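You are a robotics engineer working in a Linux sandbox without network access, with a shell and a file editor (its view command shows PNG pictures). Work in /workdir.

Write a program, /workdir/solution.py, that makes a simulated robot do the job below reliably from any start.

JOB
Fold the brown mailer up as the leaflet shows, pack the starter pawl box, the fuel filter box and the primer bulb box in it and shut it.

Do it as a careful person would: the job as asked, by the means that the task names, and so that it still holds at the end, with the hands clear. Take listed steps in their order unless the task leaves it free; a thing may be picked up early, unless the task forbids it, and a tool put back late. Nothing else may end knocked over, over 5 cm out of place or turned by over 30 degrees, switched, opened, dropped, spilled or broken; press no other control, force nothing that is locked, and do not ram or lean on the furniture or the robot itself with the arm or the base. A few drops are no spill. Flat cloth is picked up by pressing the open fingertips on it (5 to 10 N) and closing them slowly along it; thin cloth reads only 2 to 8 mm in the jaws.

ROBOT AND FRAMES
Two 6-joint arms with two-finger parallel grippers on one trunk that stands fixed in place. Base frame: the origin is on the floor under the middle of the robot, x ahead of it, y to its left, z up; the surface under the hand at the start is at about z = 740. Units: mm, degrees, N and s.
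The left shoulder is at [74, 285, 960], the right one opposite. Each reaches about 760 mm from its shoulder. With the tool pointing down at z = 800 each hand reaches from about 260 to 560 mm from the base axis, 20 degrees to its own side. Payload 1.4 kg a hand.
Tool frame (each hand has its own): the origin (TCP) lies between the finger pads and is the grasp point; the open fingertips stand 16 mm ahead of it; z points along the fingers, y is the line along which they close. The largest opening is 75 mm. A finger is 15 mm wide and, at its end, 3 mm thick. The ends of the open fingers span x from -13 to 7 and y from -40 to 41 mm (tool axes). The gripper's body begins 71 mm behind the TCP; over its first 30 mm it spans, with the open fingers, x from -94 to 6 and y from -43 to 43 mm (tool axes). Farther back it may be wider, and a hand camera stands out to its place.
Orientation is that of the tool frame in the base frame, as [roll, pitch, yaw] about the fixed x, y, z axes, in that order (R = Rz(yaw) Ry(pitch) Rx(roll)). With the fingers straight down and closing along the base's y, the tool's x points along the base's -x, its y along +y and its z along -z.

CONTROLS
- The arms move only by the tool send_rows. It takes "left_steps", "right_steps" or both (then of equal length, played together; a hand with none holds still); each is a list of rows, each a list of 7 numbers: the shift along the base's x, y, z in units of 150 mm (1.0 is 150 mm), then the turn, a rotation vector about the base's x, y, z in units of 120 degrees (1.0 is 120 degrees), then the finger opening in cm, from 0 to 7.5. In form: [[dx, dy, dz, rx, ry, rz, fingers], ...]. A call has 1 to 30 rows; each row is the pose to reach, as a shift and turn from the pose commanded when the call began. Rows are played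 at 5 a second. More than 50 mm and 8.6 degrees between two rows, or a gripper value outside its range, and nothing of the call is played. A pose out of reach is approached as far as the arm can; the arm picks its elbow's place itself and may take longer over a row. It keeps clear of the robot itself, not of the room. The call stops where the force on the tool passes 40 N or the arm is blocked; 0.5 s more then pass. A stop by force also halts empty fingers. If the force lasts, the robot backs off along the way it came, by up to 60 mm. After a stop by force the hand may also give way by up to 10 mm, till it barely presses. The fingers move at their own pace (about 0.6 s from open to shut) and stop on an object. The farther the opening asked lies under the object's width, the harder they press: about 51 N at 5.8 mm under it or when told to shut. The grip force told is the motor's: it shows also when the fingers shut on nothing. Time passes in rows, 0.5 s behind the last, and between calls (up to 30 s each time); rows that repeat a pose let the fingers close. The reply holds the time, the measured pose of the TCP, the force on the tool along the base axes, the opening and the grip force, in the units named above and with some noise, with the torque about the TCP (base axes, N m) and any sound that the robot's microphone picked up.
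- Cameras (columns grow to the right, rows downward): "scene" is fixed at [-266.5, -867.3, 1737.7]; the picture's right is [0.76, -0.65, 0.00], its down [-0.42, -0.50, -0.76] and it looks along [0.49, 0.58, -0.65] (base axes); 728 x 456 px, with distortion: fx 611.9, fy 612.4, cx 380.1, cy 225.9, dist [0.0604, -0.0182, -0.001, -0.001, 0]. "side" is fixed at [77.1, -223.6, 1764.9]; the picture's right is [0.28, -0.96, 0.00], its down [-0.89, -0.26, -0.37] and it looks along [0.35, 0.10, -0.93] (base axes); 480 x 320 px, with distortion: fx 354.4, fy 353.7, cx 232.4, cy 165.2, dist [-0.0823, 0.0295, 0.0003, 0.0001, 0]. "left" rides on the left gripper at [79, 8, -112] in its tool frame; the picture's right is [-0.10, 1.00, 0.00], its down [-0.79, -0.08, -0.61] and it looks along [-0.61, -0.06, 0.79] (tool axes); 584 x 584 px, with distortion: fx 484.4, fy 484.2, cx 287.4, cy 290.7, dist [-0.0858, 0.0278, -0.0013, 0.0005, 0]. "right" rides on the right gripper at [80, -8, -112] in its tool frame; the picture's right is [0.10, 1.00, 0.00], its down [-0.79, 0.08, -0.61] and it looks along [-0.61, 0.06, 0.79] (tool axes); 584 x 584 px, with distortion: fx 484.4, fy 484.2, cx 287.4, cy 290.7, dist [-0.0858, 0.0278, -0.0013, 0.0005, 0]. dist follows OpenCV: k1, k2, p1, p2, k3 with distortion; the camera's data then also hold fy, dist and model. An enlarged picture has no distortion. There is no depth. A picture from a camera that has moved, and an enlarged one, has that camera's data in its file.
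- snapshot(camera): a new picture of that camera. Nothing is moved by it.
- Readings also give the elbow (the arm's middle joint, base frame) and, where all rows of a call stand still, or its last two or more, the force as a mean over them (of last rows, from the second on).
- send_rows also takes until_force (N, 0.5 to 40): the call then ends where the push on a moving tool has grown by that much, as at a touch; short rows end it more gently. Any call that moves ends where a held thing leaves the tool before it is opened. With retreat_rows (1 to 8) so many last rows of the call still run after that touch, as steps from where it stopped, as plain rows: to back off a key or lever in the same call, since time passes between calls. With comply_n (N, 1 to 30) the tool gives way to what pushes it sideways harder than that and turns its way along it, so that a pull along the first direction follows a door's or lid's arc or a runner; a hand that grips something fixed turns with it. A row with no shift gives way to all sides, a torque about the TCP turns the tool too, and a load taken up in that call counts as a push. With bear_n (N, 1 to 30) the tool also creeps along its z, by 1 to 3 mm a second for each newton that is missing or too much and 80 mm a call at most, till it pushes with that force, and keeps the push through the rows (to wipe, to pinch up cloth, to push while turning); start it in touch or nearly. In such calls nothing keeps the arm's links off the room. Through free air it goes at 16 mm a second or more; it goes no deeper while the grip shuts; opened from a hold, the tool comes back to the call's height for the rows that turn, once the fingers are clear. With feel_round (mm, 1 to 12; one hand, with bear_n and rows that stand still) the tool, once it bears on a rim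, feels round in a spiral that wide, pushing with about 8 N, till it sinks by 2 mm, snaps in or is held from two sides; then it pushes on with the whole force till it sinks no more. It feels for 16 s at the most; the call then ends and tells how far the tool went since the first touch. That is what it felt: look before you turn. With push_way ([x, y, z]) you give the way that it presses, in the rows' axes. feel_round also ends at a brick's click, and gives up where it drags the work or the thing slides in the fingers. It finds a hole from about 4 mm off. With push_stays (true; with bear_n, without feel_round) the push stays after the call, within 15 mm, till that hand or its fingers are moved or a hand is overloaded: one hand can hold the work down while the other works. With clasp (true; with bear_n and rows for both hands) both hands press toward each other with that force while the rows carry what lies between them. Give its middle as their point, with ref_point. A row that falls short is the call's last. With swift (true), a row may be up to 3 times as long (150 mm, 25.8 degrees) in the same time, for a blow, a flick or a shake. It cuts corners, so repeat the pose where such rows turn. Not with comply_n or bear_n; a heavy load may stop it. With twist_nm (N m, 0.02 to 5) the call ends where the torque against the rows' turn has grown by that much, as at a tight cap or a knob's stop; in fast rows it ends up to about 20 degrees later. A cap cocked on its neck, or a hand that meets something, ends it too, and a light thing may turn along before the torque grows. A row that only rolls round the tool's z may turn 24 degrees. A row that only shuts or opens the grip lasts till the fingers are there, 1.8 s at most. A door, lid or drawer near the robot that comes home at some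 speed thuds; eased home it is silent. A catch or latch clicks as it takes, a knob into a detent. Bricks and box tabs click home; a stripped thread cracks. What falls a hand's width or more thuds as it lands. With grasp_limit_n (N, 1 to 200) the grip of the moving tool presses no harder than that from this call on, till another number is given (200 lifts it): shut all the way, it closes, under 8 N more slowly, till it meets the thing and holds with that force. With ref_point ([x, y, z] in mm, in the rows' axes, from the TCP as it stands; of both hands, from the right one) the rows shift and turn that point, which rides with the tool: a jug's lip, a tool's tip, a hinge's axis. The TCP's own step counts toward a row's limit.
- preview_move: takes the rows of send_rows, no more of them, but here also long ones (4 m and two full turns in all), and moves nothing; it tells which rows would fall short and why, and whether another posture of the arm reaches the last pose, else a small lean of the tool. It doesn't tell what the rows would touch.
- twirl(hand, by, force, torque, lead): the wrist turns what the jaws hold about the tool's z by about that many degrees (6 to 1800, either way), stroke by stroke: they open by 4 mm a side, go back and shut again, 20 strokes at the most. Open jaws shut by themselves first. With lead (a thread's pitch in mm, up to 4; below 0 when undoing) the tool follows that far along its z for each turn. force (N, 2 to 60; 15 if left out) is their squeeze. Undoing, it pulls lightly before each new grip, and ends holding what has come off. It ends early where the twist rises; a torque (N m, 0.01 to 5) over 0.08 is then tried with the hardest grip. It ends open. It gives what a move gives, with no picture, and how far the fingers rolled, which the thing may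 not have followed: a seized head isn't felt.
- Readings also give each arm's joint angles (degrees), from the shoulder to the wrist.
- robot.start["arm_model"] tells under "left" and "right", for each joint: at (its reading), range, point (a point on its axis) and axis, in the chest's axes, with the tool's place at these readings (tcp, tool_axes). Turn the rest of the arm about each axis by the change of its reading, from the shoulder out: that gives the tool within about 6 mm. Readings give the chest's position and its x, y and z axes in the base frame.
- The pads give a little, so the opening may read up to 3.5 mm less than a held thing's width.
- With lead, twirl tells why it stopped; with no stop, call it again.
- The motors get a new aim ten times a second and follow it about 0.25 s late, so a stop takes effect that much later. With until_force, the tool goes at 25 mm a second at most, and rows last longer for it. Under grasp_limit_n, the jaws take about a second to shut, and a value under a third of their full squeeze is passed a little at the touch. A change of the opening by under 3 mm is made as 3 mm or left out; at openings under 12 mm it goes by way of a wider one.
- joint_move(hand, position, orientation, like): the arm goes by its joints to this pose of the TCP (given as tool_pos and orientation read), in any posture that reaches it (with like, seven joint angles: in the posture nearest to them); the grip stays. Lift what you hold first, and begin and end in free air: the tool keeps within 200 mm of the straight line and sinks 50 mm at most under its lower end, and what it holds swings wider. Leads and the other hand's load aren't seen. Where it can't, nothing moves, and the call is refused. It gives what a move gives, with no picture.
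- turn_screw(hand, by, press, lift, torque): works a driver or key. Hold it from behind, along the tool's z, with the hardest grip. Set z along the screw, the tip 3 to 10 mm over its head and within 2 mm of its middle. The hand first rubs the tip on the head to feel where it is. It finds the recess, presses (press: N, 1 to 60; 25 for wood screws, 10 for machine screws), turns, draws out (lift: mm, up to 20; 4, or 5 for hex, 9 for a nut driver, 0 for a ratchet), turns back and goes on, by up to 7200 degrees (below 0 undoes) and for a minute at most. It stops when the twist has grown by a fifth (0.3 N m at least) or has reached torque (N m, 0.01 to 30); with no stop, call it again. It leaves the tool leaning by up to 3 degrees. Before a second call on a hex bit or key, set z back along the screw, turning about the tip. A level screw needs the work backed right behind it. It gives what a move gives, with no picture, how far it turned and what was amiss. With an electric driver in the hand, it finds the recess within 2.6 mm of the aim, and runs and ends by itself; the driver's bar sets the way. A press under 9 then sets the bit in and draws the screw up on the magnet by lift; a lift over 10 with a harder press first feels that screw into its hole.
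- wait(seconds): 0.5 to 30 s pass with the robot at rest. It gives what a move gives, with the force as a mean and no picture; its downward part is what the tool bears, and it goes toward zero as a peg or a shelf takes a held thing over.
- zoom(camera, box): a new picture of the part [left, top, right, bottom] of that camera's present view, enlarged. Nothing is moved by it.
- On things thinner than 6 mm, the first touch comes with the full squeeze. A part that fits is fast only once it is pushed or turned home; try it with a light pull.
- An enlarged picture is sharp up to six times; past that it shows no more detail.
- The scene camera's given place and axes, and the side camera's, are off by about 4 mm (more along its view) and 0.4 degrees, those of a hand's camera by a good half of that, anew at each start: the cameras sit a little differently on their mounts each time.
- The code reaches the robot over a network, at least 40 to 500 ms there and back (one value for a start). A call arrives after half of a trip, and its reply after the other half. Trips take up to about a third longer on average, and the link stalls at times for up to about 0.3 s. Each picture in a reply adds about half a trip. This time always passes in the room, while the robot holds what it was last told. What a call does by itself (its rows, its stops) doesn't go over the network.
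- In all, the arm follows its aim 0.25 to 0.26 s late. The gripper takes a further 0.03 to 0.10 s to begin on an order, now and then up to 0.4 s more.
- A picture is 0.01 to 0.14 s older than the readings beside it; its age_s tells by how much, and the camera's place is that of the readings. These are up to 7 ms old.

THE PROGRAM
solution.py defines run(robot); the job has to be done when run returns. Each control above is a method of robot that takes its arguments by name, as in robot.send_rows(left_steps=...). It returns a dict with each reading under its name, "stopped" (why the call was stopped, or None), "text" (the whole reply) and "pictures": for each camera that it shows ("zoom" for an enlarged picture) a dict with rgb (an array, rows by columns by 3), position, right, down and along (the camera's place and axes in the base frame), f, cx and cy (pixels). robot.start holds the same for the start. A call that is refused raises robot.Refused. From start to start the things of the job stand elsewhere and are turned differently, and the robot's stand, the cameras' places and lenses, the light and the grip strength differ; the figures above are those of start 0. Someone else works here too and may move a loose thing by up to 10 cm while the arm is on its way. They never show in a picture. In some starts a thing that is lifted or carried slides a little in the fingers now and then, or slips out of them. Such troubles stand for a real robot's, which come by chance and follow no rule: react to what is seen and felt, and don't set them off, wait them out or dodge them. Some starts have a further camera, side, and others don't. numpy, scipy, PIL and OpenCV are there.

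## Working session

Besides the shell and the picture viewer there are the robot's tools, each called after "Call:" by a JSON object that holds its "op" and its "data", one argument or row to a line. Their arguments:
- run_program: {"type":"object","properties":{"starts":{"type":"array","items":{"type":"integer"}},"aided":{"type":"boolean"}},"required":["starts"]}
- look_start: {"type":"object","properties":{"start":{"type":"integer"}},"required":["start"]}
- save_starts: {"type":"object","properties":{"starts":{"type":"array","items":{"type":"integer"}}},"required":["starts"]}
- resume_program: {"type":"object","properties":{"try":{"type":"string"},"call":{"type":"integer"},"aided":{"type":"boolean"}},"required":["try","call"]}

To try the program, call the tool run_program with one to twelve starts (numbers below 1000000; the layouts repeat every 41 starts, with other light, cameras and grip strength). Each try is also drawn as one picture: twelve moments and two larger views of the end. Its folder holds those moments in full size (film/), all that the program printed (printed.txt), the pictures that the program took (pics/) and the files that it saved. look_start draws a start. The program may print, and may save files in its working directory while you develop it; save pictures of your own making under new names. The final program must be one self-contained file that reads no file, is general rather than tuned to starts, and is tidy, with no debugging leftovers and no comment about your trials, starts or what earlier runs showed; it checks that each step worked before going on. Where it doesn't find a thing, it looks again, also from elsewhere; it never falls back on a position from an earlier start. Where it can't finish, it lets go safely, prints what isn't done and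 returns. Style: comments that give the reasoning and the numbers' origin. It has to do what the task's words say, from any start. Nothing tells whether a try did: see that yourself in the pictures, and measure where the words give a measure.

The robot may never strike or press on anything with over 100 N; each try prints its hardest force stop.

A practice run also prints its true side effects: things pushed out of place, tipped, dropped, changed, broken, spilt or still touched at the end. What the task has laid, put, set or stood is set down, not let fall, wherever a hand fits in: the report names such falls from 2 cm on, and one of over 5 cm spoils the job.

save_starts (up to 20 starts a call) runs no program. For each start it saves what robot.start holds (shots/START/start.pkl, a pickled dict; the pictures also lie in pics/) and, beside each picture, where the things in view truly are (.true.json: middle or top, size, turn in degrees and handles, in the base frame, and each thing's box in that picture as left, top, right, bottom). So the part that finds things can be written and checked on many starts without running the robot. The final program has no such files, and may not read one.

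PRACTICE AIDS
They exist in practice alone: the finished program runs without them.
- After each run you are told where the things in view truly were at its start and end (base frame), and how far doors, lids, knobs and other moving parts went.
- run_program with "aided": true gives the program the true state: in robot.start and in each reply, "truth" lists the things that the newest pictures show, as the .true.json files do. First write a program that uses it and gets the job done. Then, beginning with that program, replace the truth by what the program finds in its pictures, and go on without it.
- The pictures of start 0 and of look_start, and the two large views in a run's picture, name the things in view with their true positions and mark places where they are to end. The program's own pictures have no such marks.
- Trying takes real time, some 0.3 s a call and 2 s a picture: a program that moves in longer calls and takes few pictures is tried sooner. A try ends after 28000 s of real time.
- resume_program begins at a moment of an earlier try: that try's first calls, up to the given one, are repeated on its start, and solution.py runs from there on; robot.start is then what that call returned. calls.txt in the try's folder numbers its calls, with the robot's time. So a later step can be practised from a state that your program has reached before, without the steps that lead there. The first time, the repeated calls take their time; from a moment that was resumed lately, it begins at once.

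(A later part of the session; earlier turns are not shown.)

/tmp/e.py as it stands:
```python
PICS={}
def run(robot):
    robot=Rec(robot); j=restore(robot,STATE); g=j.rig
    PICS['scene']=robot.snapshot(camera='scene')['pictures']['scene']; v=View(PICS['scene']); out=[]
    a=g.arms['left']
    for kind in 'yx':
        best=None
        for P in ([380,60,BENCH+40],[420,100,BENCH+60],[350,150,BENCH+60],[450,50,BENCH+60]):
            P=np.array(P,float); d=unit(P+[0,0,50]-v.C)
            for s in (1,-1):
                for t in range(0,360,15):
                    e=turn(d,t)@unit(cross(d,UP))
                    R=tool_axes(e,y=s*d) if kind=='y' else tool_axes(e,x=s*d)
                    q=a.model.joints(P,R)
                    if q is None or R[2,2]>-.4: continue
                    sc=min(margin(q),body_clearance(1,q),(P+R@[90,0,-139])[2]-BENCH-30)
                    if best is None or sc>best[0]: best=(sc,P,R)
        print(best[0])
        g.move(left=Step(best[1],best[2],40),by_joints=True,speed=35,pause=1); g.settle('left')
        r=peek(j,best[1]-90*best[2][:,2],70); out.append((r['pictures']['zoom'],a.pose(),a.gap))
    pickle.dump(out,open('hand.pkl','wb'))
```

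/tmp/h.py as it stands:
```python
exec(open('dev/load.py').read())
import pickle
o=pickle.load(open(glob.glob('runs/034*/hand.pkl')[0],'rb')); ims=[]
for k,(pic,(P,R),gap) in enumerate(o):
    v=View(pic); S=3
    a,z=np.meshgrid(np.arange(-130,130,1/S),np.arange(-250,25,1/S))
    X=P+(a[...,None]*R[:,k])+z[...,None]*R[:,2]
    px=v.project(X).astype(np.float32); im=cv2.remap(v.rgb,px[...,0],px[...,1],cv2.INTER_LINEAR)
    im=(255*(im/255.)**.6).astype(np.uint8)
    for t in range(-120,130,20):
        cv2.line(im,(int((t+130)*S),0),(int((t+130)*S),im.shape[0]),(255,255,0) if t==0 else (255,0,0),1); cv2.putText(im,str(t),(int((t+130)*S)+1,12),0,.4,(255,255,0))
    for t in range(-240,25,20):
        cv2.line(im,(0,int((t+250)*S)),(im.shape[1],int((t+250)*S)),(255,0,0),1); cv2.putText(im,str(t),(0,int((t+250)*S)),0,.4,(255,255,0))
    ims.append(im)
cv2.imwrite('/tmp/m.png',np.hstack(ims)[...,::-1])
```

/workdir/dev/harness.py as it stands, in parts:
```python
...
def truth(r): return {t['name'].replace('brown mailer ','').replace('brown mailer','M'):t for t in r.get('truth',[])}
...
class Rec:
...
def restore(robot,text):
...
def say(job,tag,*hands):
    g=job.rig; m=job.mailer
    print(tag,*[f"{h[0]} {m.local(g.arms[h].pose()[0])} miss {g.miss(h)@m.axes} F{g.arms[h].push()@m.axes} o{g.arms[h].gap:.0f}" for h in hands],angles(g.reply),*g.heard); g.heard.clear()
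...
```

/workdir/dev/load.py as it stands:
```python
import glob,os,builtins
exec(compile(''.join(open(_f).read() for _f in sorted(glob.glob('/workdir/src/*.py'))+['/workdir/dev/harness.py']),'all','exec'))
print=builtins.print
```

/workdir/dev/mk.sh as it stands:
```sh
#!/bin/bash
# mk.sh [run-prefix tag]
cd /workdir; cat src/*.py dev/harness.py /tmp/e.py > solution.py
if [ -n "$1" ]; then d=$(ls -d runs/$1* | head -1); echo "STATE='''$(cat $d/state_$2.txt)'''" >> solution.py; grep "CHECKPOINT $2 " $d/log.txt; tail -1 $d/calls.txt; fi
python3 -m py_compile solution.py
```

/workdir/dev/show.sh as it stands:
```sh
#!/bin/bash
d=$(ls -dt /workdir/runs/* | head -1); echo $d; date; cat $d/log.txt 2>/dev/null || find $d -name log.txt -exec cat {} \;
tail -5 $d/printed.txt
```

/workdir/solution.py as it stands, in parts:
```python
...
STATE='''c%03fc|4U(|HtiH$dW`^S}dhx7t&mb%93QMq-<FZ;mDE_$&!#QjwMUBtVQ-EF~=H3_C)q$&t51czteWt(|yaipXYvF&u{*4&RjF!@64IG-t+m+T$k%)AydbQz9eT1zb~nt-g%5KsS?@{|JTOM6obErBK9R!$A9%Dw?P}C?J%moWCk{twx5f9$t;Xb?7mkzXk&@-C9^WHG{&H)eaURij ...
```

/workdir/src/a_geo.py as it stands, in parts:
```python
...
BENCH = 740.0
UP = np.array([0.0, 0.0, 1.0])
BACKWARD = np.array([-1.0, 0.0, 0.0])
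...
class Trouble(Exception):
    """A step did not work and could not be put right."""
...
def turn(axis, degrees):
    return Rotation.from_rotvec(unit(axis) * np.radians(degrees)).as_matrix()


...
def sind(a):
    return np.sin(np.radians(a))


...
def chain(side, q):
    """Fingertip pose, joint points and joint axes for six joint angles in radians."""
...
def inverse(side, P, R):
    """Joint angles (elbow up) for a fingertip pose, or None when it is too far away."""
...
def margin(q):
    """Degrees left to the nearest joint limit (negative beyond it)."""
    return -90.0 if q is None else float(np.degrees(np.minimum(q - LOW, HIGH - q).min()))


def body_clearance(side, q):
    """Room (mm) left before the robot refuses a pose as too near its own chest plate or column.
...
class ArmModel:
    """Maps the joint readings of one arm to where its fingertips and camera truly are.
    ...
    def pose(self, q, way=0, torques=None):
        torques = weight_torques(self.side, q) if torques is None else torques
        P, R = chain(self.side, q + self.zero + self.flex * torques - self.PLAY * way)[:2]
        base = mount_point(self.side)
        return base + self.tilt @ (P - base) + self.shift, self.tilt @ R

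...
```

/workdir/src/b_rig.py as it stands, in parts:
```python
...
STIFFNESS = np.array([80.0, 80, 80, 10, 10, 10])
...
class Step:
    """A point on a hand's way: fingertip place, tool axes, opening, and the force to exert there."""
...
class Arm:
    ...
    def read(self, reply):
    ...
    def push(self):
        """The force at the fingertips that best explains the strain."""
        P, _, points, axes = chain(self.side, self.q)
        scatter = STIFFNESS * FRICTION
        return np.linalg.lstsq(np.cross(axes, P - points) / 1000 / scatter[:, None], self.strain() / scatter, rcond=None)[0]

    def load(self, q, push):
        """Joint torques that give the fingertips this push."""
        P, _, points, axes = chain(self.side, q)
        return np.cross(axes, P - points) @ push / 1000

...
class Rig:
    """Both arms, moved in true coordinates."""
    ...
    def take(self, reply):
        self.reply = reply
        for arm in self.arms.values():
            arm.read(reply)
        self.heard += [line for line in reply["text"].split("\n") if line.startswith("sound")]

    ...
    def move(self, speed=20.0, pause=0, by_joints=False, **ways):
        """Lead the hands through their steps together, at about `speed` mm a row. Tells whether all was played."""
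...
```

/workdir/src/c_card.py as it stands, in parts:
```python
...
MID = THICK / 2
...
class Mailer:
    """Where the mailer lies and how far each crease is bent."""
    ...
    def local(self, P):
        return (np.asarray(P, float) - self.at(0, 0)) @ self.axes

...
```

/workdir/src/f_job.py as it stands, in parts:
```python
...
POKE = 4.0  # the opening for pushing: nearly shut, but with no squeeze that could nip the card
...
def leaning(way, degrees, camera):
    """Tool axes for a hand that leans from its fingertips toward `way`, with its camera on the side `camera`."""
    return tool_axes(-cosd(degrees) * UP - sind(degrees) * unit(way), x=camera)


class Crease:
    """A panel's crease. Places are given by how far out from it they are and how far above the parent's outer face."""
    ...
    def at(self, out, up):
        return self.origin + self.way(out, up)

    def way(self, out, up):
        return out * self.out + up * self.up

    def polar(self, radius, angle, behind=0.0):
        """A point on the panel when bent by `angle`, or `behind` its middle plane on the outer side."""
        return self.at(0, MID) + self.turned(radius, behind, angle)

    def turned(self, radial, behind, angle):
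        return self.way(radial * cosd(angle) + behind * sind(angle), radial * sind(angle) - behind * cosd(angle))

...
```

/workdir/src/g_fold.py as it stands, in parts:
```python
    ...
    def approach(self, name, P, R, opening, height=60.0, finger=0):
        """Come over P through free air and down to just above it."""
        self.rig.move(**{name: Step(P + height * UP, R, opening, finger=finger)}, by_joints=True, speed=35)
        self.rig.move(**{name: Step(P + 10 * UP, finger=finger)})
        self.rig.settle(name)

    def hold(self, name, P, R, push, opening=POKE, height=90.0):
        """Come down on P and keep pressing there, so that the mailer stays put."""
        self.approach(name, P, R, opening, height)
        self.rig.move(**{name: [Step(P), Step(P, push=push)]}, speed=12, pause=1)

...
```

View /tmp/m.png

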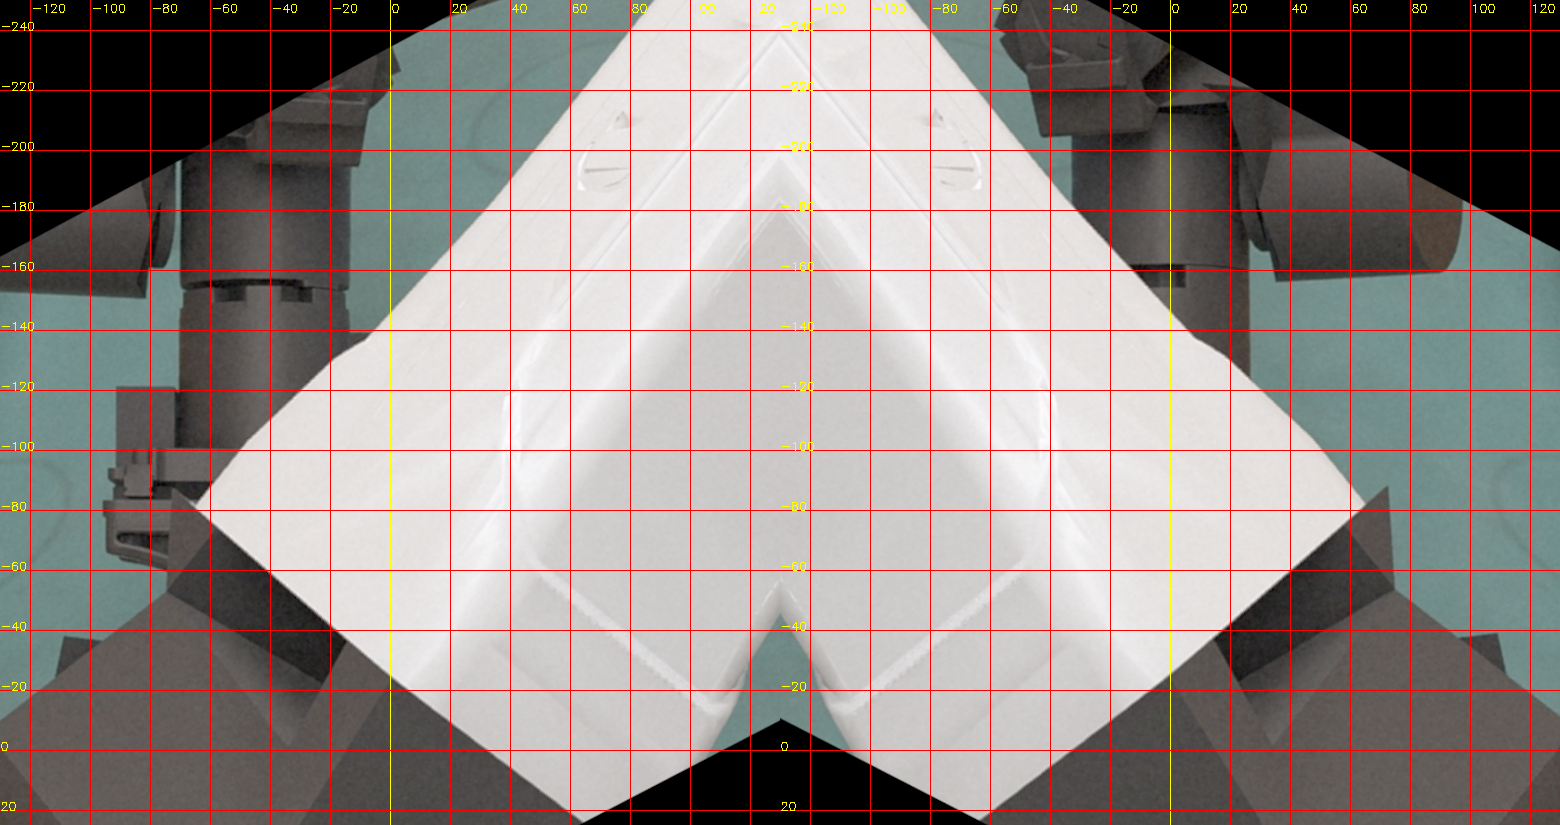

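```bash
cd /workdir; python3 - <<'E'
s=open('/tmp/e.py').read()
s=s.replace("    a=g.arms['left']\n","    a=g.arms['left']\n    g.move(right=Step([60,-720,BENCH+200],leaning([0,1,0],25,[0,1,0])),by_joints=True,speed=35); robot.snapshot(camera='scene')\n").replace("70); out","75); out")
open('/tmp/e.py','w').write(s)
E
dev/mk.sh 016 cal
```

```text
CHECKPOINT cal clock 90.5 calls 39
39 91.0 s snapshot
```

Call:
{"op": "resume_program", "data": {
  "try": "016_start2",
  "call": 38
}}

```text
start 2: the program ran to its end; ended at 111 s after 10 calls; force stops 0; side effects: none; picture: runs/035_start2/film.png
truly, at the start (base frame, mm): brown mailer middle [376.0, -56.0, 741.0], turned 164.0 degrees; starter pawl box middle [261.0, 216.0, 751.0], turned 105.0 degrees; brown mailer inside top [375.0, -60.0, 743.0], turned 164.0 degrees; fuel filter box middle [390.0, 234.0, 752.0], turned -103.0 degrees; primer bulb box middle [212.0, -384.0, 750.0], turned -133.0 degrees; brown mailer right front ear middle [285.0, 60.0, 741.0], turned to -0.0 degrees (shut 90.0, open 0.0); brown mailer back wall middle [352.0, -141.0, 741.0], turned to -0.0 degrees (shut 90.0, open 0.0); brown mailer lid middle [328.0, -224.0, 741.0], turned to -0.0 degrees (shut 90.0, open 0.0); brown mailer right back ear middle [237.0, -106.0, 741.0], turned to 0.0 degrees (shut 90.0, open 0.0); brown mailer right lid wing middle [222.0, -194.0, 741.0], turned to 0.0 degrees (shut 90.0, open 0.0); brown mailer front wall middle [400.0, 28.0, 741.0], turned to 0.0 degrees (shut 90.0, open 0.0); brown mailer right outer wall middle [251.0, -20.0, 741.0], turned to -0.0 degrees (shut 90.0, open 0.0); brown mailer tuck flap middle [305.0, -303.0, 741.0], turned to -0.0 degrees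 (shut 90.0, open 0.0); brown mailer right wall top middle [217.0, -11.0, 741.0], turned to 0.0 degrees (shut 90.0, open 0.0); brown mailer right inner wall middle [185.0, -1.0, 741.0], turned to 0.0 degrees (shut 90.0, open 0.0); brown mailer left lid wing middle [434.0, -255.0, 741.0], turned to 0.0 degrees (shut 90.0, open 0.0)
truly, at the end (base frame, mm): brown mailer middle [376.0, -56.0, 741.0], turned 164.0 degrees; starter pawl box middle [261.0, 216.0, 751.0], turned 105.0 degrees; brown mailer inside top [375.0, -60.0, 743.0], turned 164.0 degrees; fuel filter box middle [390.0, 234.0, 752.0], turned -103.0 degrees; primer bulb box middle [212.0, -384.0, 750.0], turned -133.0 degrees; brown mailer front wall middle [400.0, 28.0, 741.0], turned to 0.0 degrees (shut 90.0, open 0.0); brown mailer left front ear middle [515.0, -6.0, 741.0], turned to -0.0 degrees (shut 90.0, open 0.0); brown mailer right front ear middle [285.0, 60.0, 741.0], turned to -0.0 degrees (shut 90.0, open 0.0); brown mailer left outer wall middle [501.0, -92.0, 741.0], turned to -0.0 degrees (shut 90.0, open 0.0); brown mailer left wall top middle [534.0, -102.0, 741.0], turned to 0.0 degrees (shut 90.0, open 0.0); brown mailer right outer wall middle [251.0, -20.0, 741.0], turned to -0.0 degrees (shut 90.0, open 0.0); brown mailer left inner wall middle [567.0, -111.0, 741.0], turned to 0.0 degrees (shut 90.0, open 0.0); brown mailer back wall middle [352.0, -141.0, 741.0], turned to -0.0 degrees (shut 90.0, open 0.0); brown mailer left back ear middle [467.0, -173.0, 741.0], turned to 0.0 degrees (shut 90.0, open 0.0); brown mailer right wall top middle [217.0, -11.0, 741.0], turned to 0.0 degrees (shut 90.0, open 0.0); brown mailer right back ear middle [237.0, -106.0, 741.0], turned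 to 0.0 degrees (shut 90.0, open 0.0)
truly, parts that move: brown mailer right front ear turns from 90 (shut) to 0 (open) degrees: -0 at the start, -0 to -0 on the way, -0 at the end; brown mailer back wall turns from 90 (shut) to 0 (open) degrees: -0 at the start, -0 to -0 on the way, -0 at the end; brown mailer lid turns from 90 (shut) to 0 (open) degrees: -0 at the start, -0 to -0 on the way, -0 at the end; brown mailer right back ear turns from 90 (shut) to 0 (open) degrees: 0 at the start, 0 to 0 on the way, 0 at the end; brown mailer right lid wing turns from 90 (shut) to 0 (open) degrees: 0 at the start, 0 to 0 on the way, 0 at the end; brown mailer front wall turns from 90 (shut) to 0 (open) degrees: 0 at the start, 0 to 0 on the way, 0 at the end; brown mailer right outer wall turns from 90 (shut) to 0 (open) degrees: -0 at the start, -0 to -0 on the way, -0 at the end; brown mailer tuck flap turns from 90 (shut) to 0 (open) degrees: -0 at the start, -0 to -0 on the way, -0 at the end
```

```bash
cd /workdir; dev/show.sh | cut -c1-200; sed -i 's/034/035/' /tmp/h.py; python3 /tmp/h.py
```

```text
/workdir/runs/035_start2
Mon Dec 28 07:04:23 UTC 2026
52.95052623690708
49.19706008395378
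```

View /tmp/m.png

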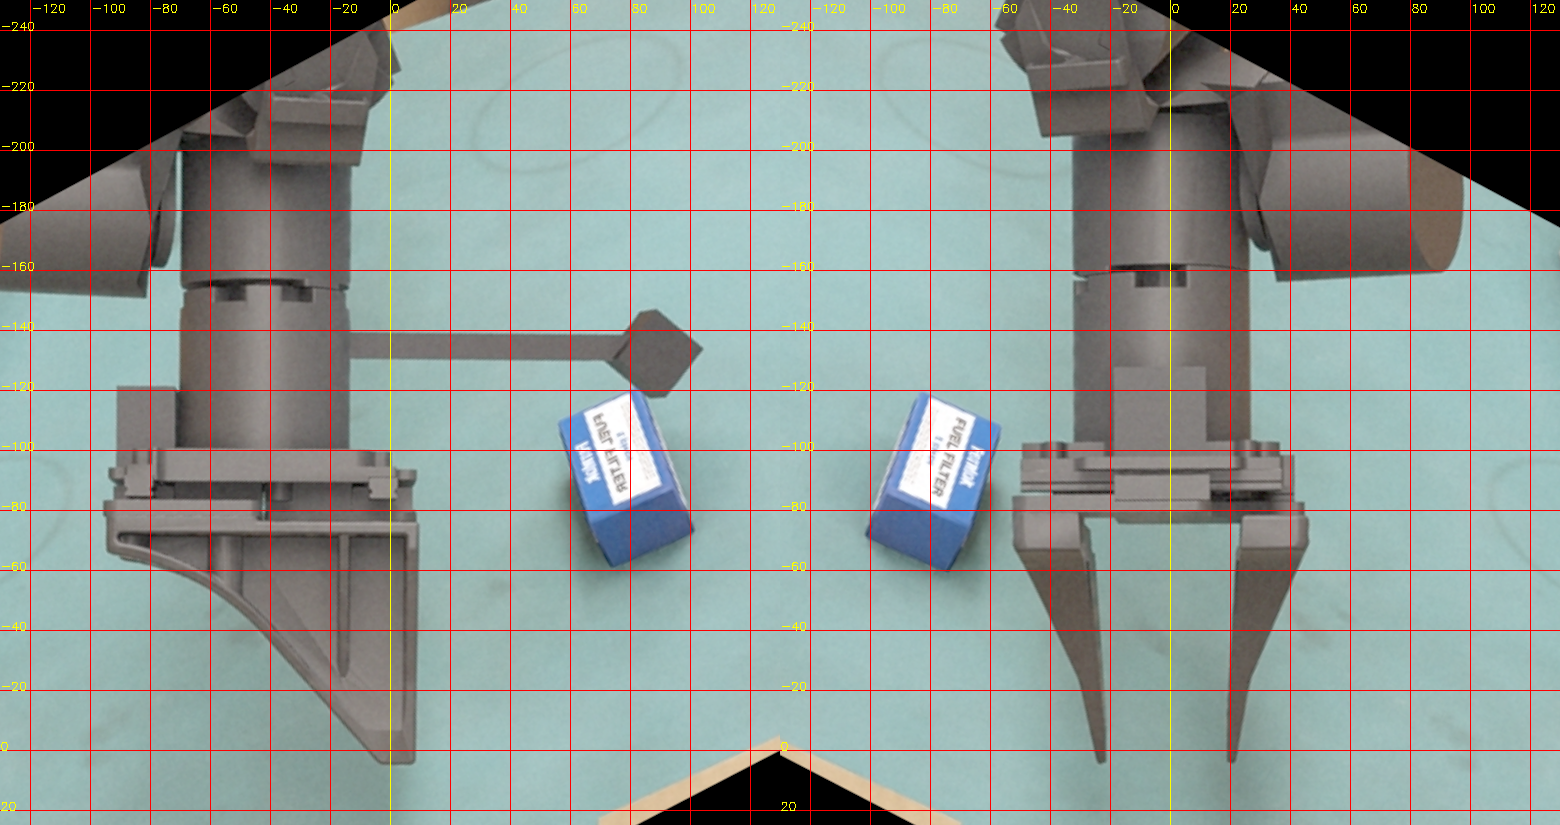

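```bash
cd /workdir; cat > /tmp/k4.py <<'E'
exec(open('dev/load.py').read())
import pickle
A,AO=pickle.load(open('/tmp/A.pkl','rb'))
FING=np.array([(0,2,-5,5),(-6,4,-22,10),(-8,9,-45,14),(-32,10,-52,13),(-10,13,-70,16),(-45,13,-70,16),(-80,13,-76,14)],float)
BODY=np.array([(-10,30,-92,17),(-10,-30,-92,17),(-78,30,-92,17),(-78,-30,-92,17),(-44,25,-95,21),(-44,-25,-95,21),(-82,0,-112,16),(-44,0,-125,30),(-44,0,-160,30),(20,2,-138,6),(50,5,-138,6),(86,8,-137,16)],float)
def balls(side,q,op,sg):
    P,R,pts,ax=chain(side,q)
    b=np.vstack([(FING+[0,op/2,0,0])*[1,s,1,1] for s in(1,-1)]+[BODY*[1,side,1,1]])
    return np.vstack([P+b[:,:3]@R.T,pts[4],pts[4]+sg*68*ax[4],pts[3],(pts[3]+pts[4])/2]),np.r_[b[:,3],36,33,42,36]
for sg in (1,-1):
  def gap(a):
    c1,r1=balls(1,a[0],a[1],sg); c2,r2=balls(-1,a[2],a[3],sg)
    D=np.linalg.norm(c1[:,None]-c2,axis=2)-r1[:,None]-r2; i=np.unravel_index(D.argmin(),D.shape); return D.min(),i
  r=sorted([gap(a) for a in A]); print(sg,[(int(d),int(i[0]),int(i[1])) for d,i in r]); print(np.sort([gap(a)[0] for a in AO]).round()[:40])
E
python3 /tmp/k4.py
```

```text
1 [(-34, 25, 21), (-30, 13, 21), (-28, 17, 21), (-27, 13, 19), (-27, 19, 2), (-27, 11, 21), (-26, 12, 19), (-25, 19, 6), (-23, 21, 3), (-23, 15, 17), (-23, 20, 15), (-23, 11, 3), (-23, 17, 3), (-23, 6, 21), (-22, 17, 15), (-22, 17, 17), (-22, 18, 2), (-21, 9, 5), (-21, 25, 12), (-21, 11, 3), (-20, 13, 19), (-20, 15, 5), (-19, 13, 19), (-19, 10, 2), (-19, 11, 16), (-19, 12, 1), (-18, 15, 17), (-18, 19, 4), (-18, 9, 2), (-18, 17, 5), (-17, 10, 17), (-17, 12, 6), (-16, 11, 1), (-16, 21, 6), (-16, 9, 17), (-16, 10, 19), (-16, 8, 11), (-15, 15, 5), (-15, 8, 15), (-15, 13, 4), (-15, 21, 17), (-15, 15, 6), (-15, 19, 1), (-15, 10, 19), (-15, 2, 3), (-15, 15, 17), (-15, 12, 19), (-14, 7, 15),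 (-13, 7, 4), (-13, 19, 2), (-12, 9, 17), (-12, 11, 5), (-12, 12, 21), (-12, 25, 21), (-12, 15, 2), (-12, 13, 15), (-11, 9, 19), (-11, 15, 5), (-11, 2, 15), (-10, 12, 17), (-10, 13, 19), (-10, 15, 6), (-10, 25, 21), (-10, 14, 13), (-9, 1, 4), (-8, 9, 24), (-8, 11, 1), (-7, 8, 5), (-7, 8, 19), (-6, 25, 21), (-6, 4, 13), (-6, 12, 15), (-5, 3, 15), (-4, 8, 15), (-4, 3, 6), (-4, 23, 25), (-3, 8, 17), (-2, 23, 5), (-1, 15, 17), (-1, 3, 15), (-1, 16, 27), (-1, 2, 6), (0, 15, 2), (0, 25, 27), (0, 25, 22), (0, 24, 27), (0, 27, 27), (0, 11, 1), (0, 27, 27), (1, 20, 27), (1, 27, 27), (1, 27, 27), (2, 19, 2), (3, 27, 27), (4, 6, 27), (4, 15, 6), (4, 17, 27), (4, 27, 27), (6, 27, 27), (6, 11, 27), (6, 19, 27), (6, 28, 27), (7, 15, 1), (7, 13, 27), (8, 27, 27), (8, 11, 5), (8, 26, 6), (8, 28, 27), (9, 27, 27), (9, 15, 6), (10, 15, 13), (10, 13, 27), (14, 28, 27), (14, 28, 27), (22, 15, 3)]
[-35. -33. -33. -28. -27. -27. -27. -26. -25. -24. -24. -24. -24. -24. -23. -23. -23. -22. -22. -21. -20. -20. -20. -20. -19. -19. -19. -18. -18. -18. -18. -18. -18. -18. -18. -17. -17. -17. -17.
 -15.]
-1 [(-34, 25, 21), (-30, 13, 21), (-28, 17, 21), (-27, 13, 19), (-27, 19, 2), (-27, 11, 21), (-26, 12, 19), (-25, 19, 6), (-23, 21, 3), (-23, 15, 17), (-23, 20, 15), (-23, 11, 3), (-23, 17, 3), (-23, 6, 21), (-22, 17, 15), (-22, 17, 17), (-22, 18, 2), (-21, 9, 5), (-21, 25, 12), (-21, 11, 3), (-20, 13, 19), (-20, 15, 5), (-19, 13, 19), (-19, 10, 2), (-19, 11, 16), (-19, 12, 1), (-18, 15, 17), (-18, 19, 4), (-18, 9, 2), (-18, 17, 5), (-17, 10, 17), (-17, 12, 6), (-16, 11, 1), (-16, 21, 6), (-16, 9, 17), (-16, 10, 19), (-16, 8, 11), (-15, 15, 5), (-15, 8, 15), (-15, 13, 4), (-15, 21, 17), (-15, 15, 6), (-15, 19, 1), (-15, 10, 19), (-15, 2, 3), (-15, 15, 17), (-15, 12, 19), (-14, 7, 15), (-13, 7, 4), (-13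, 19, 2), (-12, 9, 17), (-12, 11, 5), (-12, 12, 21), (-12, 25, 21), (-12, 15, 2), (-12, 13, 15), (-11, 9, 19), (-11, 15, 5), (-11, 2, 15), (-10, 12, 17), (-10, 13, 19), (-10, 15, 6), (-10, 25, 21), (-10, 14, 13), (-9, 1, 4), (-8, 9, 24), (-8, 11, 1), (-7, 8, 5), (-7, 8, 19), (-6, 25, 21), (-6, 4, 13), (-6, 12, 15), (-5, 3, 15), (-4, 8, 15), (-4, 3, 6), (-4, 23, 25), (-3, 8, 17), (-2, 23, 5), (-1, 15, 17), (-1, 3, 15), (-1, 2, 6), (0, 15, 2), (0, 25, 22), (0, 11, 1), (1, 9, 13), (2, 19, 2), (4, 15, 24), (4, 15, 6), (5, 17, 15), (7, 15, 1), (8, 11, 5), (8, 26, 6), (9, 25, 20), (9, 15, 6), (9, 13, 26), (10, 15, 13), (10, 17, 6), (12, 12, 15), (12, 11, 19), (13, 19, 17), (13, 7, 17), (13, 25, 25), (13, 13, 22), (14, 15, 4), (18, 11, 2), (18, 9, 17), (20, 26, 17), (22, 15, 3), (23, 17, 17), (24, 26, 17), (25, 11, 3), (26, 13, 26), (26, 7, 4), (27, 25, 15), (37, 13, 26)]
[-35. -33. -33. -28. -27. -27. -27. -26. -25. -24. -24. -24. -24. -24. -23. -23. -23. -22. -22. -21. -20. -20. -20. -20. -19. -19. -19. -18. -18. -18. -18. -18. -18. -18. -18. -17. -17. -17. -17.
 -15.]
```

```bash
cd /workdir; cat >> dev/harness.py <<'E'
FING=np.array([(0,2,-5,5),(-6,4,-22,10),(-8,9,-45,14),(-32,10,-52,13),(-10,13,-70,16),(-45,13,-70,16),(-80,13,-76,14)],float)
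BODY=np.array([(-10,30,-92,17),(-10,-30,-92,17),(-78,30,-92,17),(-78,-30,-92,17),(-44,25,-95,21),(-44,-25,-95,21),(-82,0,-112,16),(-44,0,-125,30),(-44,0,-160,30),(20,2,-138,6),(50,5,-138,6),(86,8,-137,16)],float)
def balls(side,q,op):
    P,R,pts,ax=chain(side,q)
    b=np.vstack([(FING+[0,op/2,0,0])*[1,s,1,1] for s in(1,-1)]+[BODY*[1,side,1,1]])
    return np.vstack([P+b[:,:3]@R.T,pts[4],pts[4]+68*ax[4],pts[3],(pts[3]+pts[4])/2]),np.r_[b[:,3],36,33,42,36]
def armgap(ql,ol,qr,orr,fingers=True):
    c1,r1=balls(1,ql,ol); c2,r2=balls(-1,qr,orr); D=np.linalg.norm(c1[:,None]-c2,axis=2)-r1[:,None]-r2
    if not fingers: D[:14,:14]=999; D[[0,1,7,8]]=999; D[:,[0,1,7,8]]=999
    return D.min()
def posed(name,P,R,op,push=(0,0,0),finger=0):
    a=Arm(name); a.model=ArmModel(a.side,np.zeros(23)); q=inverse(a.side,np.asarray(P,float)-finger*op/2*R[:,1],R)
    return None if q is None else (q,q+a.load(q,np.asarray(push,float))*(1/STIFFNESS+ArmModel(1).flex),op)
def report(l,r):
    if l is None or r is None: return 'unreachable'
    return f"margin {margin(l[0]):.0f}/{margin(l[1]):.0f} {margin(r[0]):.0f}/{margin(r[1]):.0f} body {body_clearance(1,l[1]):.0f} {body_clearance(-1,r[1]):.0f} gap real {armgap(l[0],l[2],r[0],r[2]):.0f} cmd {armgap(l[1],l[2],r[1],r[2],False):.0f}"
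def _lost(self,names): raise Trouble('STOP '+str(self.reply['stopped'])+str([l for l in self.reply['text'].split('\n') if 'reach' in l]))
Rig.lost_track=_lost
E
cat > /tmp/p.py <<'E'
exec(open('dev/load.py').read())
for m in (Mailer(376,-56,164),Mailer(400,0,180)):
  c=Crease(m,'front',aside=28); R=leaning(c.out,4,BACKWARD); f=np.sign(R[:,1]@c.out)
  W=[posed('left',c.polar(63,t,1),R,70,c.turned(-12,-6,t),f) for t in (10,25,42)]
  for v in (0,12,25):
    for nm,Rh in (('y50',leaning(-c.out,50,BACKWARD)),('x38',leaning(-c.out,38,-c.out)),('x48',leaning(-c.out,48,-c.out)),('d40',leaning(-c.out+BACKWARD,40,-c.out+BACKWARD))):
        h=posed('right',c.at(-56.5-v,4),Rh,30,c.way(5,-18))
        print(v,nm,[report(w,h).split('body')[1] for w in W])
E
python3 /tmp/p.py
```

```text
0 y50 [' 129 31 gap real 39 cmd 48', ' 129 31 gap real 38 cmd 45', ' 128 31 gap real 32 cmd 40']
0 x38 [' 129 76 gap real 11 cmd -3', ' 129 76 gap real -2 cmd -11', ' 128 76 gap real -13 cmd -15']
0 x48 [' 129 70 gap real 27 cmd 20', ' 129 70 gap real 17 cmd 13', ' 128 70 gap real 5 cmd 7']
0 d40 [' 129 14 gap real 27 cmd 29', ' 129 14 gap real 20 cmd 28', ' 128 14 gap real 9 cmd 23']
12 y50 [' 129 29 gap real 50 cmd 53', ' 129 29 gap real 48 cmd 55', ' 128 29 gap real 43 cmd 52']
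12 x38 [' 129 73 gap real 20 cmd 6', ' 129 73 gap real 10 cmd -2', ' 128 73 gap real -1 cmd -7']
12 x48 [' 129 67 gap real 38 cmd 29', ' 129 67 gap real 28 cmd 24', ' 128 67 gap real 17 cmd 18']
12 d40 [' 129 10 gap real 33 cmd 34', ' 129 10 gap real 26 cmd 32', ' 128 10 gap real 21 cmd 28']
25 y50 [' 129 26 gap real 62 cmd 60', ' 129 26 gap real 60 cmd 60', ' 128 26 gap real 54 cmd 57']
25 x38 [' 129 70 gap real 32 cmd 14', ' 129 70 gap real 22 cmd 9', ' 128 70 gap real 11 cmd 3']
25 x48 [' 129 64 gap real 50 cmd 34', ' 129 64 gap real 41 cmd 33', ' 128 64 gap real 30 cmd 29']
25 d40 [' 129 6 gap real 41 cmd 41', ' 129 6 gap real 33 cmd 37', ' 128 6 gap real 26 cmd 33']
0 y50 [' 129 80 gap real 29 cmd 51', ' 131 80 gap real 29 cmd 49', ' 132 80 gap real 28 cmd 45']
0 x38 [' 129 106 gap real 10 cmd -21', ' 131 106 gap real -2 cmd -27', ' 132 106 gap real -10 cmd -31']
0 x48 [' 129 104 gap real 24 cmd 10', ' 131 104 gap real 14 cmd 4', ' 132 104 gap real 4 cmd -1']
0 d40 [' 129 44 gap real 6 cmd 19', ' 131 44 gap real -5 cmd 15', ' 132 44 gap real -8 cmd 12']
12 y50 [' 129 81 gap real 40 cmd 63', ' 131 81 gap real 40 cmd 61', ' 132 81 gap real 38 cmd 57']
12 x38 [' 129 106 gap real 18 cmd -9', ' 131 106 gap real 8 cmd -15', ' 132 106 gap real -2 cmd -20']
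12 x48 [' 129 104 gap real 34 cmd 22', ' 131 104 gap real 25 cmd 16', ' 132 104 gap real 15 cmd 11']
12 d40 [' 129 43 gap real 12 cmd 21', ' 131 43 gap real 1 cmd 16', ' 132 43 gap real -6 cmd 12']
25 y50 [' 129 82 gap real 52 cmd 73', ' 131 82 gap real 53 cmd 74', ' 132 82 gap real 50 cmd 70']
25 x38 [' 129 106 gap real 29 cmd 5', ' 131 106 gap real 19 cmd -1', ' 132 106 gap real 9 cmd -6']
25 x48 [' 129 104 gap real 46 cmd 31', ' 131 104 gap real 37 cmd 30', ' 132 104 gap real 27 cmd 25']
25 d40 [' 129 42 gap real 20 cmd 26', ' 131 42 gap real 10 cmd 21', ' 132 42 gap real 1 cmd 16']
```

```bash
cd /workdir; cat > /tmp/e.py <<'E'
PICS={}
def run(robot):
    robot=Rec(robot); j=restore(robot,STATE); g=j.rig; m=j.mailer
    robot.snapshot(camera='side')
    W,H='left','right'; a=g.arms[W]
    c=Crease(m,'front',aside=28)
    j.hold(H,c.at(-52,5),leaning(-c.out,50,BACKWARD),c.way(4,-17),opening=10); say(j,'hold',H); print(g.arms[H].force)
    def tell(tag,f):
        P,R=a.pose(); tip=P+f*a.gap/2*R[:,1]; th=truth(g.reply)['front wall']['now']; F=a.push()
        rad=-F@c.turned(1,0,th); tan=F@c.turned(0,-1,th)
        print(tag,f"th {th:.1f} z-63sin {m.local(tip)[2]-63*sind(th):.2f} r {np.linalg.norm(tip-c.at(0,MID)):.1f} rad {rad:.1f} tan {tan:.1f} ratio {tan/rad:.2f}",truth(g.reply)['M']['centre'][1:])
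        return th
    for lean,down,pitch in ((4,4,0),(4,14,0),(4,8,5),(4,8,-5),(2.6,8,0),(6,8,0),(4,8,0)):
        R=turn(c.out,pitch)@leaning(c.out,lean,BACKWARD); f=np.sign(R[:,1]@c.out) if lean<20 else 0
        print('== lean',lean,'down',down,'pitch',pitch)
        j.approach(W,c.at(72,0),R,70 if lean<20 else POKE,30,f)
        g.move(**{W:[Step(c.at(72,0),push=-2*UP,finger=f),Step(c.at(63,0),push=c.way(-5,-2),finger=f),Step(c.at(63,0),push=c.way(-5,-down),finger=f),Step(c.at(63,0),push=c.way(-11,-down),finger=f)]},speed=8,pause=1); tell('edge',f)
        g.move(**{W:[Step(c.polar(63,t,1),push=c.turned(-11,-l,t),finger=f) for t,l in ((4,2.5),(9,4.5))]},speed=6)
        if tell('up',f)>2:
          for S in (9.5,8.5,7.5,6.5,5.5,4.5,3.5):
            g.move(**{W:Step(c.polar(63,9,1),push=c.turned(-S,-4.5,9),finger=f)},pause=1)
            if tell(f'  S{S}',f)<2: break
        g.move(**{W:[Step(c.polar(65,9,1)+10*UP,finger=f),Step(c.at(75,30),finger=f)]})
    say(j,'held',H)
    g.move(**{H:[Step(c.at(-52,5)),Step(c.at(-52,25))]}); say(j,'free',H)
    g.move(**{H:Step(c.at(-52,60))}); say(j,'free',H)
E
dev/mk.sh 016 cal
```

```text
CHECKPOINT cal clock 90.5 calls 39
39 91.0 s snapshot
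```

Call:
{"op": "resume_program", "data": {
  "try": "016_start2",
  "call": 38,
  "aided": true
}}

```text
start 2: the program ran to its end; ended at 205 s after 71 calls; force stops 0; side effects: none; picture: runs/036_start2/film.png
truly, at the start (base frame, mm): brown mailer middle [376.0, -56.0, 741.0], turned 164.0 degrees; starter pawl box middle [261.0, 216.0, 751.0], turned 105.0 degrees; brown mailer inside top [375.0, -60.0, 743.0], turned 164.0 degrees; fuel filter box middle [390.0, 234.0, 752.0], turned -103.0 degrees; primer bulb box middle [212.0, -384.0, 750.0], turned -133.0 degrees; brown mailer right front ear middle [285.0, 60.0, 741.0], turned to -0.0 degrees (shut 90.0, open 0.0); brown mailer back wall middle [352.0, -141.0, 741.0], turned to -0.0 degrees (shut 90.0, open 0.0); brown mailer lid middle [328.0, -224.0, 741.0], turned to -0.0 degrees (shut 90.0, open 0.0); brown mailer right back ear middle [237.0, -106.0, 741.0], turned to 0.0 degrees (shut 90.0, open 0.0); brown mailer right lid wing middle [222.0, -194.0, 741.0], turned to 0.0 degrees (shut 90.0, open 0.0); brown mailer front wall middle [400.0, 28.0, 741.0], turned to 0.0 degrees (shut 90.0, open 0.0); brown mailer right outer wall middle [251.0, -20.0, 741.0], turned to -0.0 degrees (shut 90.0, open 0.0); brown mailer tuck flap middle [305.0, -303.0, 741.0], turned to -0.0 degrees (shut 90.0, open 0.0); brown mailer right wall top middle [217.0, -11.0, 741.0], turned to 0.0 degrees (shut 90.0, open 0.0); brown mailer right inner wall middle [185.0, -1.0, 741.0], turned to 0.0 degrees (shut 90.0, open 0.0); brown mailer left lid wing middle [434.0, -255.0, 741.0], turned to 0.0 degrees (shut 90.0, open 0.0)
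truly, at the end (base frame, mm): brown mailer middle [372.0, -56.0, 742.0], turned 164.0 degrees; starter pawl box middle [261.0, 216.0, 751.0], turned 105.0 degrees; brown mailer inside top [371.0, -60.0, 743.0], turned 164.0 degrees; fuel filter box middle [390.0, 234.0, 752.0], turned -103.0 degrees; primer bulb box middle [212.0, -384.0, 750.0], turned -133.0 degrees; brown mailer front wall middle [396.0, 29.0, 742.0], turned to 0.2 degrees (shut 90.0, open 0.0); brown mailer back wall middle [348.0, -141.0, 742.0], turned to -0.1 degrees (shut 90.0, open 0.0); brown mailer right front ear middle [281.0, 60.0, 742.0], turned to -0.0 degrees (shut 90.0, open 0.0); brown mailer right outer wall middle [247.0, -20.0, 742.0], turned to 0.3 degrees (shut 90.0, open 0.0); brown mailer right back ear middle [233.0, -106.0, 742.0], turned to -0.0 degrees (shut 90.0, open 0.0); brown mailer left front ear middle [511.0, -6.0, 742.0], turned to 0.9 degrees (shut 90.0, open 0.0); brown mailer right wall top middle [214.0, -10.0, 742.0], turned to -0.3 degrees (shut 90.0, open 0.0); brown mailer left outer wall middle [497.0, -92.0, 742.0], turned to 0.2 degrees (shut 90.0, open 0.0); brown mailer left back ear middle [464.0, -172.0, 742.0], turned to 1.0 degrees (shut 90.0, open 0.0); brown mailer lid middle [324.0, -224.0, 742.0], turned to 0.1 degrees (shut 90.0, open 0.0); brown mailer right inner wall middle [181.0, -1.0, 742.0], turned to -0.3 degrees (shut 90.0, open 0.0)
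truly, parts that move: brown mailer right front ear turns from 90 (shut) to 0 (open) degrees: -0 at the start, -0 to -0 on the way, -0 at the end; brown mailer back wall turns from 90 (shut) to 0 (open) degrees: -0 at the start, -0.1 to 0.6 on the way, -0.1 at the end; brown mailer lid turns from 90 (shut) to 0 (open) degrees: -0 at the start, -0 to 0.2 on the way, 0.1 at the end; brown mailer right back ear turns from 90 (shut) to 0 (open) degrees: 0 at the start, 0 to 0 on the way, -0 at the end; brown mailer right lid wing turns from 90 (shut) to 0 (open) degrees: 0 at the start, 0 to 0 on the way, 0 at the end; brown mailer front wall turns from 90 (shut) to 0 (open) degrees: 0 at the start, 0 to 10.8 on the way, 0.2 at the end; brown mailer right outer wall turns from 90 (shut) to 0 (open) degrees: -0 at the start, -0 to 0.3 on the way, 0.3 at the end; brown mailer tuck flap turns from 90 (shut) to 0 (open) degrees: -0 at the start, -0 to -0 on the way, -0 at the end
```

```bash
cd /workdir; dev/show.sh | cut -c1-200
```

```text
/workdir/runs/036_start2
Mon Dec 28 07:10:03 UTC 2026
hold r [28.1 -7.2 10.5] miss [ 0.1 -2.7  5.5] F[ -0.5  -5.  -17.2] o9 M[377, -56, 741] 164.0 t0 
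[-1.4 -5.8 22.8]
== lean 4 down 4 pitch 0
edge th 0.1 z-63sin 0.22 r 64.9 rad 10.9 tan -3.9 ratio -0.36 [-55.0, 741.0]
up th 8.9 z-63sin 0.40 r 65.5 rad 10.9 tan 4.7 ratio 0.43 [-55.0, 741.0]
  S9.5 th 9.5 z-63sin 0.39 r 65.1 rad 9.5 tan 4.5 ratio 0.47 [-55.0, 741.0]
  S8.5 th 10.0 z-63sin 0.49 r 65.0 rad 8.6 tan 4.2 ratio 0.49 [-55.0, 741.0]
  S7.5 th 10.0 z-63sin 0.70 r 64.8 rad 7.6 tan 3.9 ratio 0.52 [-55.0, 741.0]
  S6.5 th 0.0 z-63sin 26.34 r 28.6 rad 0.0 tan 0.0 ratio 0.54 [-55.0, 741.0]
== lean 4 down 14 pitch 0
edge th -0.0 z-63sin 0.06 r 65.1 rad 10.1 tan -9.6 ratio -0.94 [-55.0, 741.0]
up th 9.0 z-63sin 0.08 r 64.6 rad 10.5 tan 6.0 ratio 0.57 [-55.0, 741.0]
  S9.5 th 9.8 z-63sin 0.16 r 64.3 rad 9.0 tan 5.8 ratio 0.65 [-55.0, 741.0]
  S8.5 th 0.0 z-63sin 15.93 r 19.0 rad 0.3 tan 2.1 ratio 6.49 [-55.0, 741.0]
== lean 4 down 8 pitch 5
edge th 0.0 z-63sin 0.66 r 65.4 rad 11.2 tan -6.6 ratio -0.59 [-55.0, 741.0]
up th 0.0 z-63sin 23.81 r 22.4 rad 1.4 tan 2.3 ratio 1.66 [-56.0, 741.0]
== lean 4 down 8 pitch -5
edge th 0.0 z-63sin 0.20 r 65.2 rad 10.5 tan -6.5 ratio -0.62 [-55.0, 741.0]
up th 8.1 z-63sin 0.44 r 66.5 rad 10.5 tan 5.8 ratio 0.56 [-55.0, 741.0]
  S9.5 th 9.8 z-63sin 0.80 r 66.3 rad 9.5 tan 4.4 ratio 0.47 [-55.0, 741.0]
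  S8.5 th 10.2 z-63sin 1.21 r 66.1 rad 8.5 tan 4.1 ratio 0.49 [-55.0, 741.0]
  S7.5 th 10.2 z-63sin 1.22 r 65.9 rad 7.5 tan 3.9 ratio 0.52 [-55.0, 741.0]
  S6.5 th 0.0 z-63sin 22.12 r 29.2 rad 0.3 tan 0.7 ratio 2.15 [-55.0, 741.0]
== lean 2.6 down 8 pitch 0
edge th -0.0 z-63sin 0.02 r 65.5 rad 11.1 tan -6.6 ratio -0.59 [-55.0, 741.0]
up th 8.8 z-63sin 0.43 r 66.2 rad 11.2 tan 5.3 ratio 0.48 [-55.0, 741.0]
  S9.5 th 10.3 z-63sin 0.76 r 65.6 rad 9.9 tan 4.3 ratio 0.43 [-55.0, 741.0]
  S8.5 th 10.8 z-63sin 0.83 r 65.6 rad 9.0 tan 4.1 ratio 0.46 [-55.0, 741.0]
  S7.5 th -0.0 z-63sin 12.51 r 41.5 rad 4.3 tan 2.4 ratio 0.57 [-55.0, 741.0]
== lean 6 down 8 pitch 0
edge th 0.0 z-63sin 0.12 r 65.3 rad 10.8 tan -6.5 ratio -0.60 [-55.0, 741.0]
up th 8.6 z-63sin 0.74 r 65.9 rad 11.0 tan 5.1 ratio 0.46 [-55.0, 741.0]
  S9.5 th 8.9 z-63sin 0.43 r 66.0 rad 9.6 tan 4.8 ratio 0.50 [-55.0, 741.0]
  S8.5 th 0.0 z-63sin 17.89 r 18.8 rad 0.1 tan 2.6 ratio 44.06 [-55.0, 741.0]
== lean 4 down 8 pitch 0
edge th 0.0 z-63sin 0.13 r 65.6 rad 11.1 tan -6.3 ratio -0.57 [-55.0, 741.0]
up th 8.4 z-63sin 0.16 r 66.6 rad 10.9 tan 6.1 ratio 0.56 [-55.0, 741.0]
  S9.5 th 9.3 z-63sin 0.38 r 66.1 rad 9.4 tan 5.6 ratio 0.60 [-55.0, 741.0]
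  S8.5 th 9.9 z-63sin 0.25 r 65.9 rad 8.4 tan 5.5 ratio 0.66 [-55.0, 741.0]
  S7.5 th 0.0 z-63sin 19.73 r 23.0 rad 0.1 tan 2.1 ratio 16.60 [-55.0, 741.0]
held r [28.7 -8.5 10.8] miss [ 0.7 -4.   5.8] F[ -0.3  -5.7 -18.3] o9 M[378, -55, 741] 164.0 t0 
free r [30.1 -4.  25. ] miss [ 2.1  0.5 -0. ] F[ 0.5 -0.7 -1. ] o10 M[374, -57, 756] 164.0 t4 B=0.6 LO=0.7 LFe=1.0 LBe=1.0
free r [29.2 -2.6 59.5] miss [ 1.2  1.9 -0.5] F[0.1 0.3 0. ] o10 M[372, -56, 742] 164.0 t0 LFe=0.9 LBe=1.0
```

```bash
cd /workdir; cat > /tmp/e.py <<'E'
PICS={}
def run(robot):
    robot=Rec(robot); j=restore(robot,STATE); g=j.rig; m=j.mailer
    robot.snapshot(camera='side')
    W,H='left','right'; a=g.arms[H]
    c=Crease(m,'front',aside=0)
    def z(): t=truth(g.reply)['M']; return t['centre'],t['tilt']
    for lean,pitch,F,side,op,T in ((50,0,17,4,10,0),(50,0,17,4,10,25),(50,0,17,0,10,25),(50,0,17,-4,10,25),(50,0,11,3,10,25),(35,0,17,4,10,25),(22,0,17,4,10,25),(60,0,17,4,10,25),(50,15,17,4,10,25),(50,-15,17,4,10,25),(50,0,17,4,0,25),(50,0,17,4,40,25)):
        R=turn(c.out,pitch)@leaning(-c.out,lean,BACKWARD); f=-np.sign(R[2,1])
        P=c.at(-52,5)
        j.approach(H,P,R,op,30,f)
        g.move(**{H:[Step(P,finger=f),Step(P,push=c.way(side,-F),finger=f)]},speed=12,pause=1)
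        Q,S=a.pose(); z0=(Q+f*a.gap/2*S[:,1])[2]-BENCH
        if T: g.take(robot.wait(seconds=T))
        Q,S=a.pose(); z1=(Q+f*a.gap/2*S[:,1])[2]-BENCH
        g.move(**{H:[Step(P,finger=f),Step(P+12*UP,finger=f)]},speed=10); r=z()
        g.move(**{H:Step(P+45*UP,finger=f)},speed=10)
        print(lean,pitch,F,side,op,T,f'padz {z0:.1f} {z1:.1f}',r,z())
E
dev/mk.sh 016 cal
```

```text
CHECKPOINT cal clock 90.5 calls 39
39 91.0 s snapshot
```

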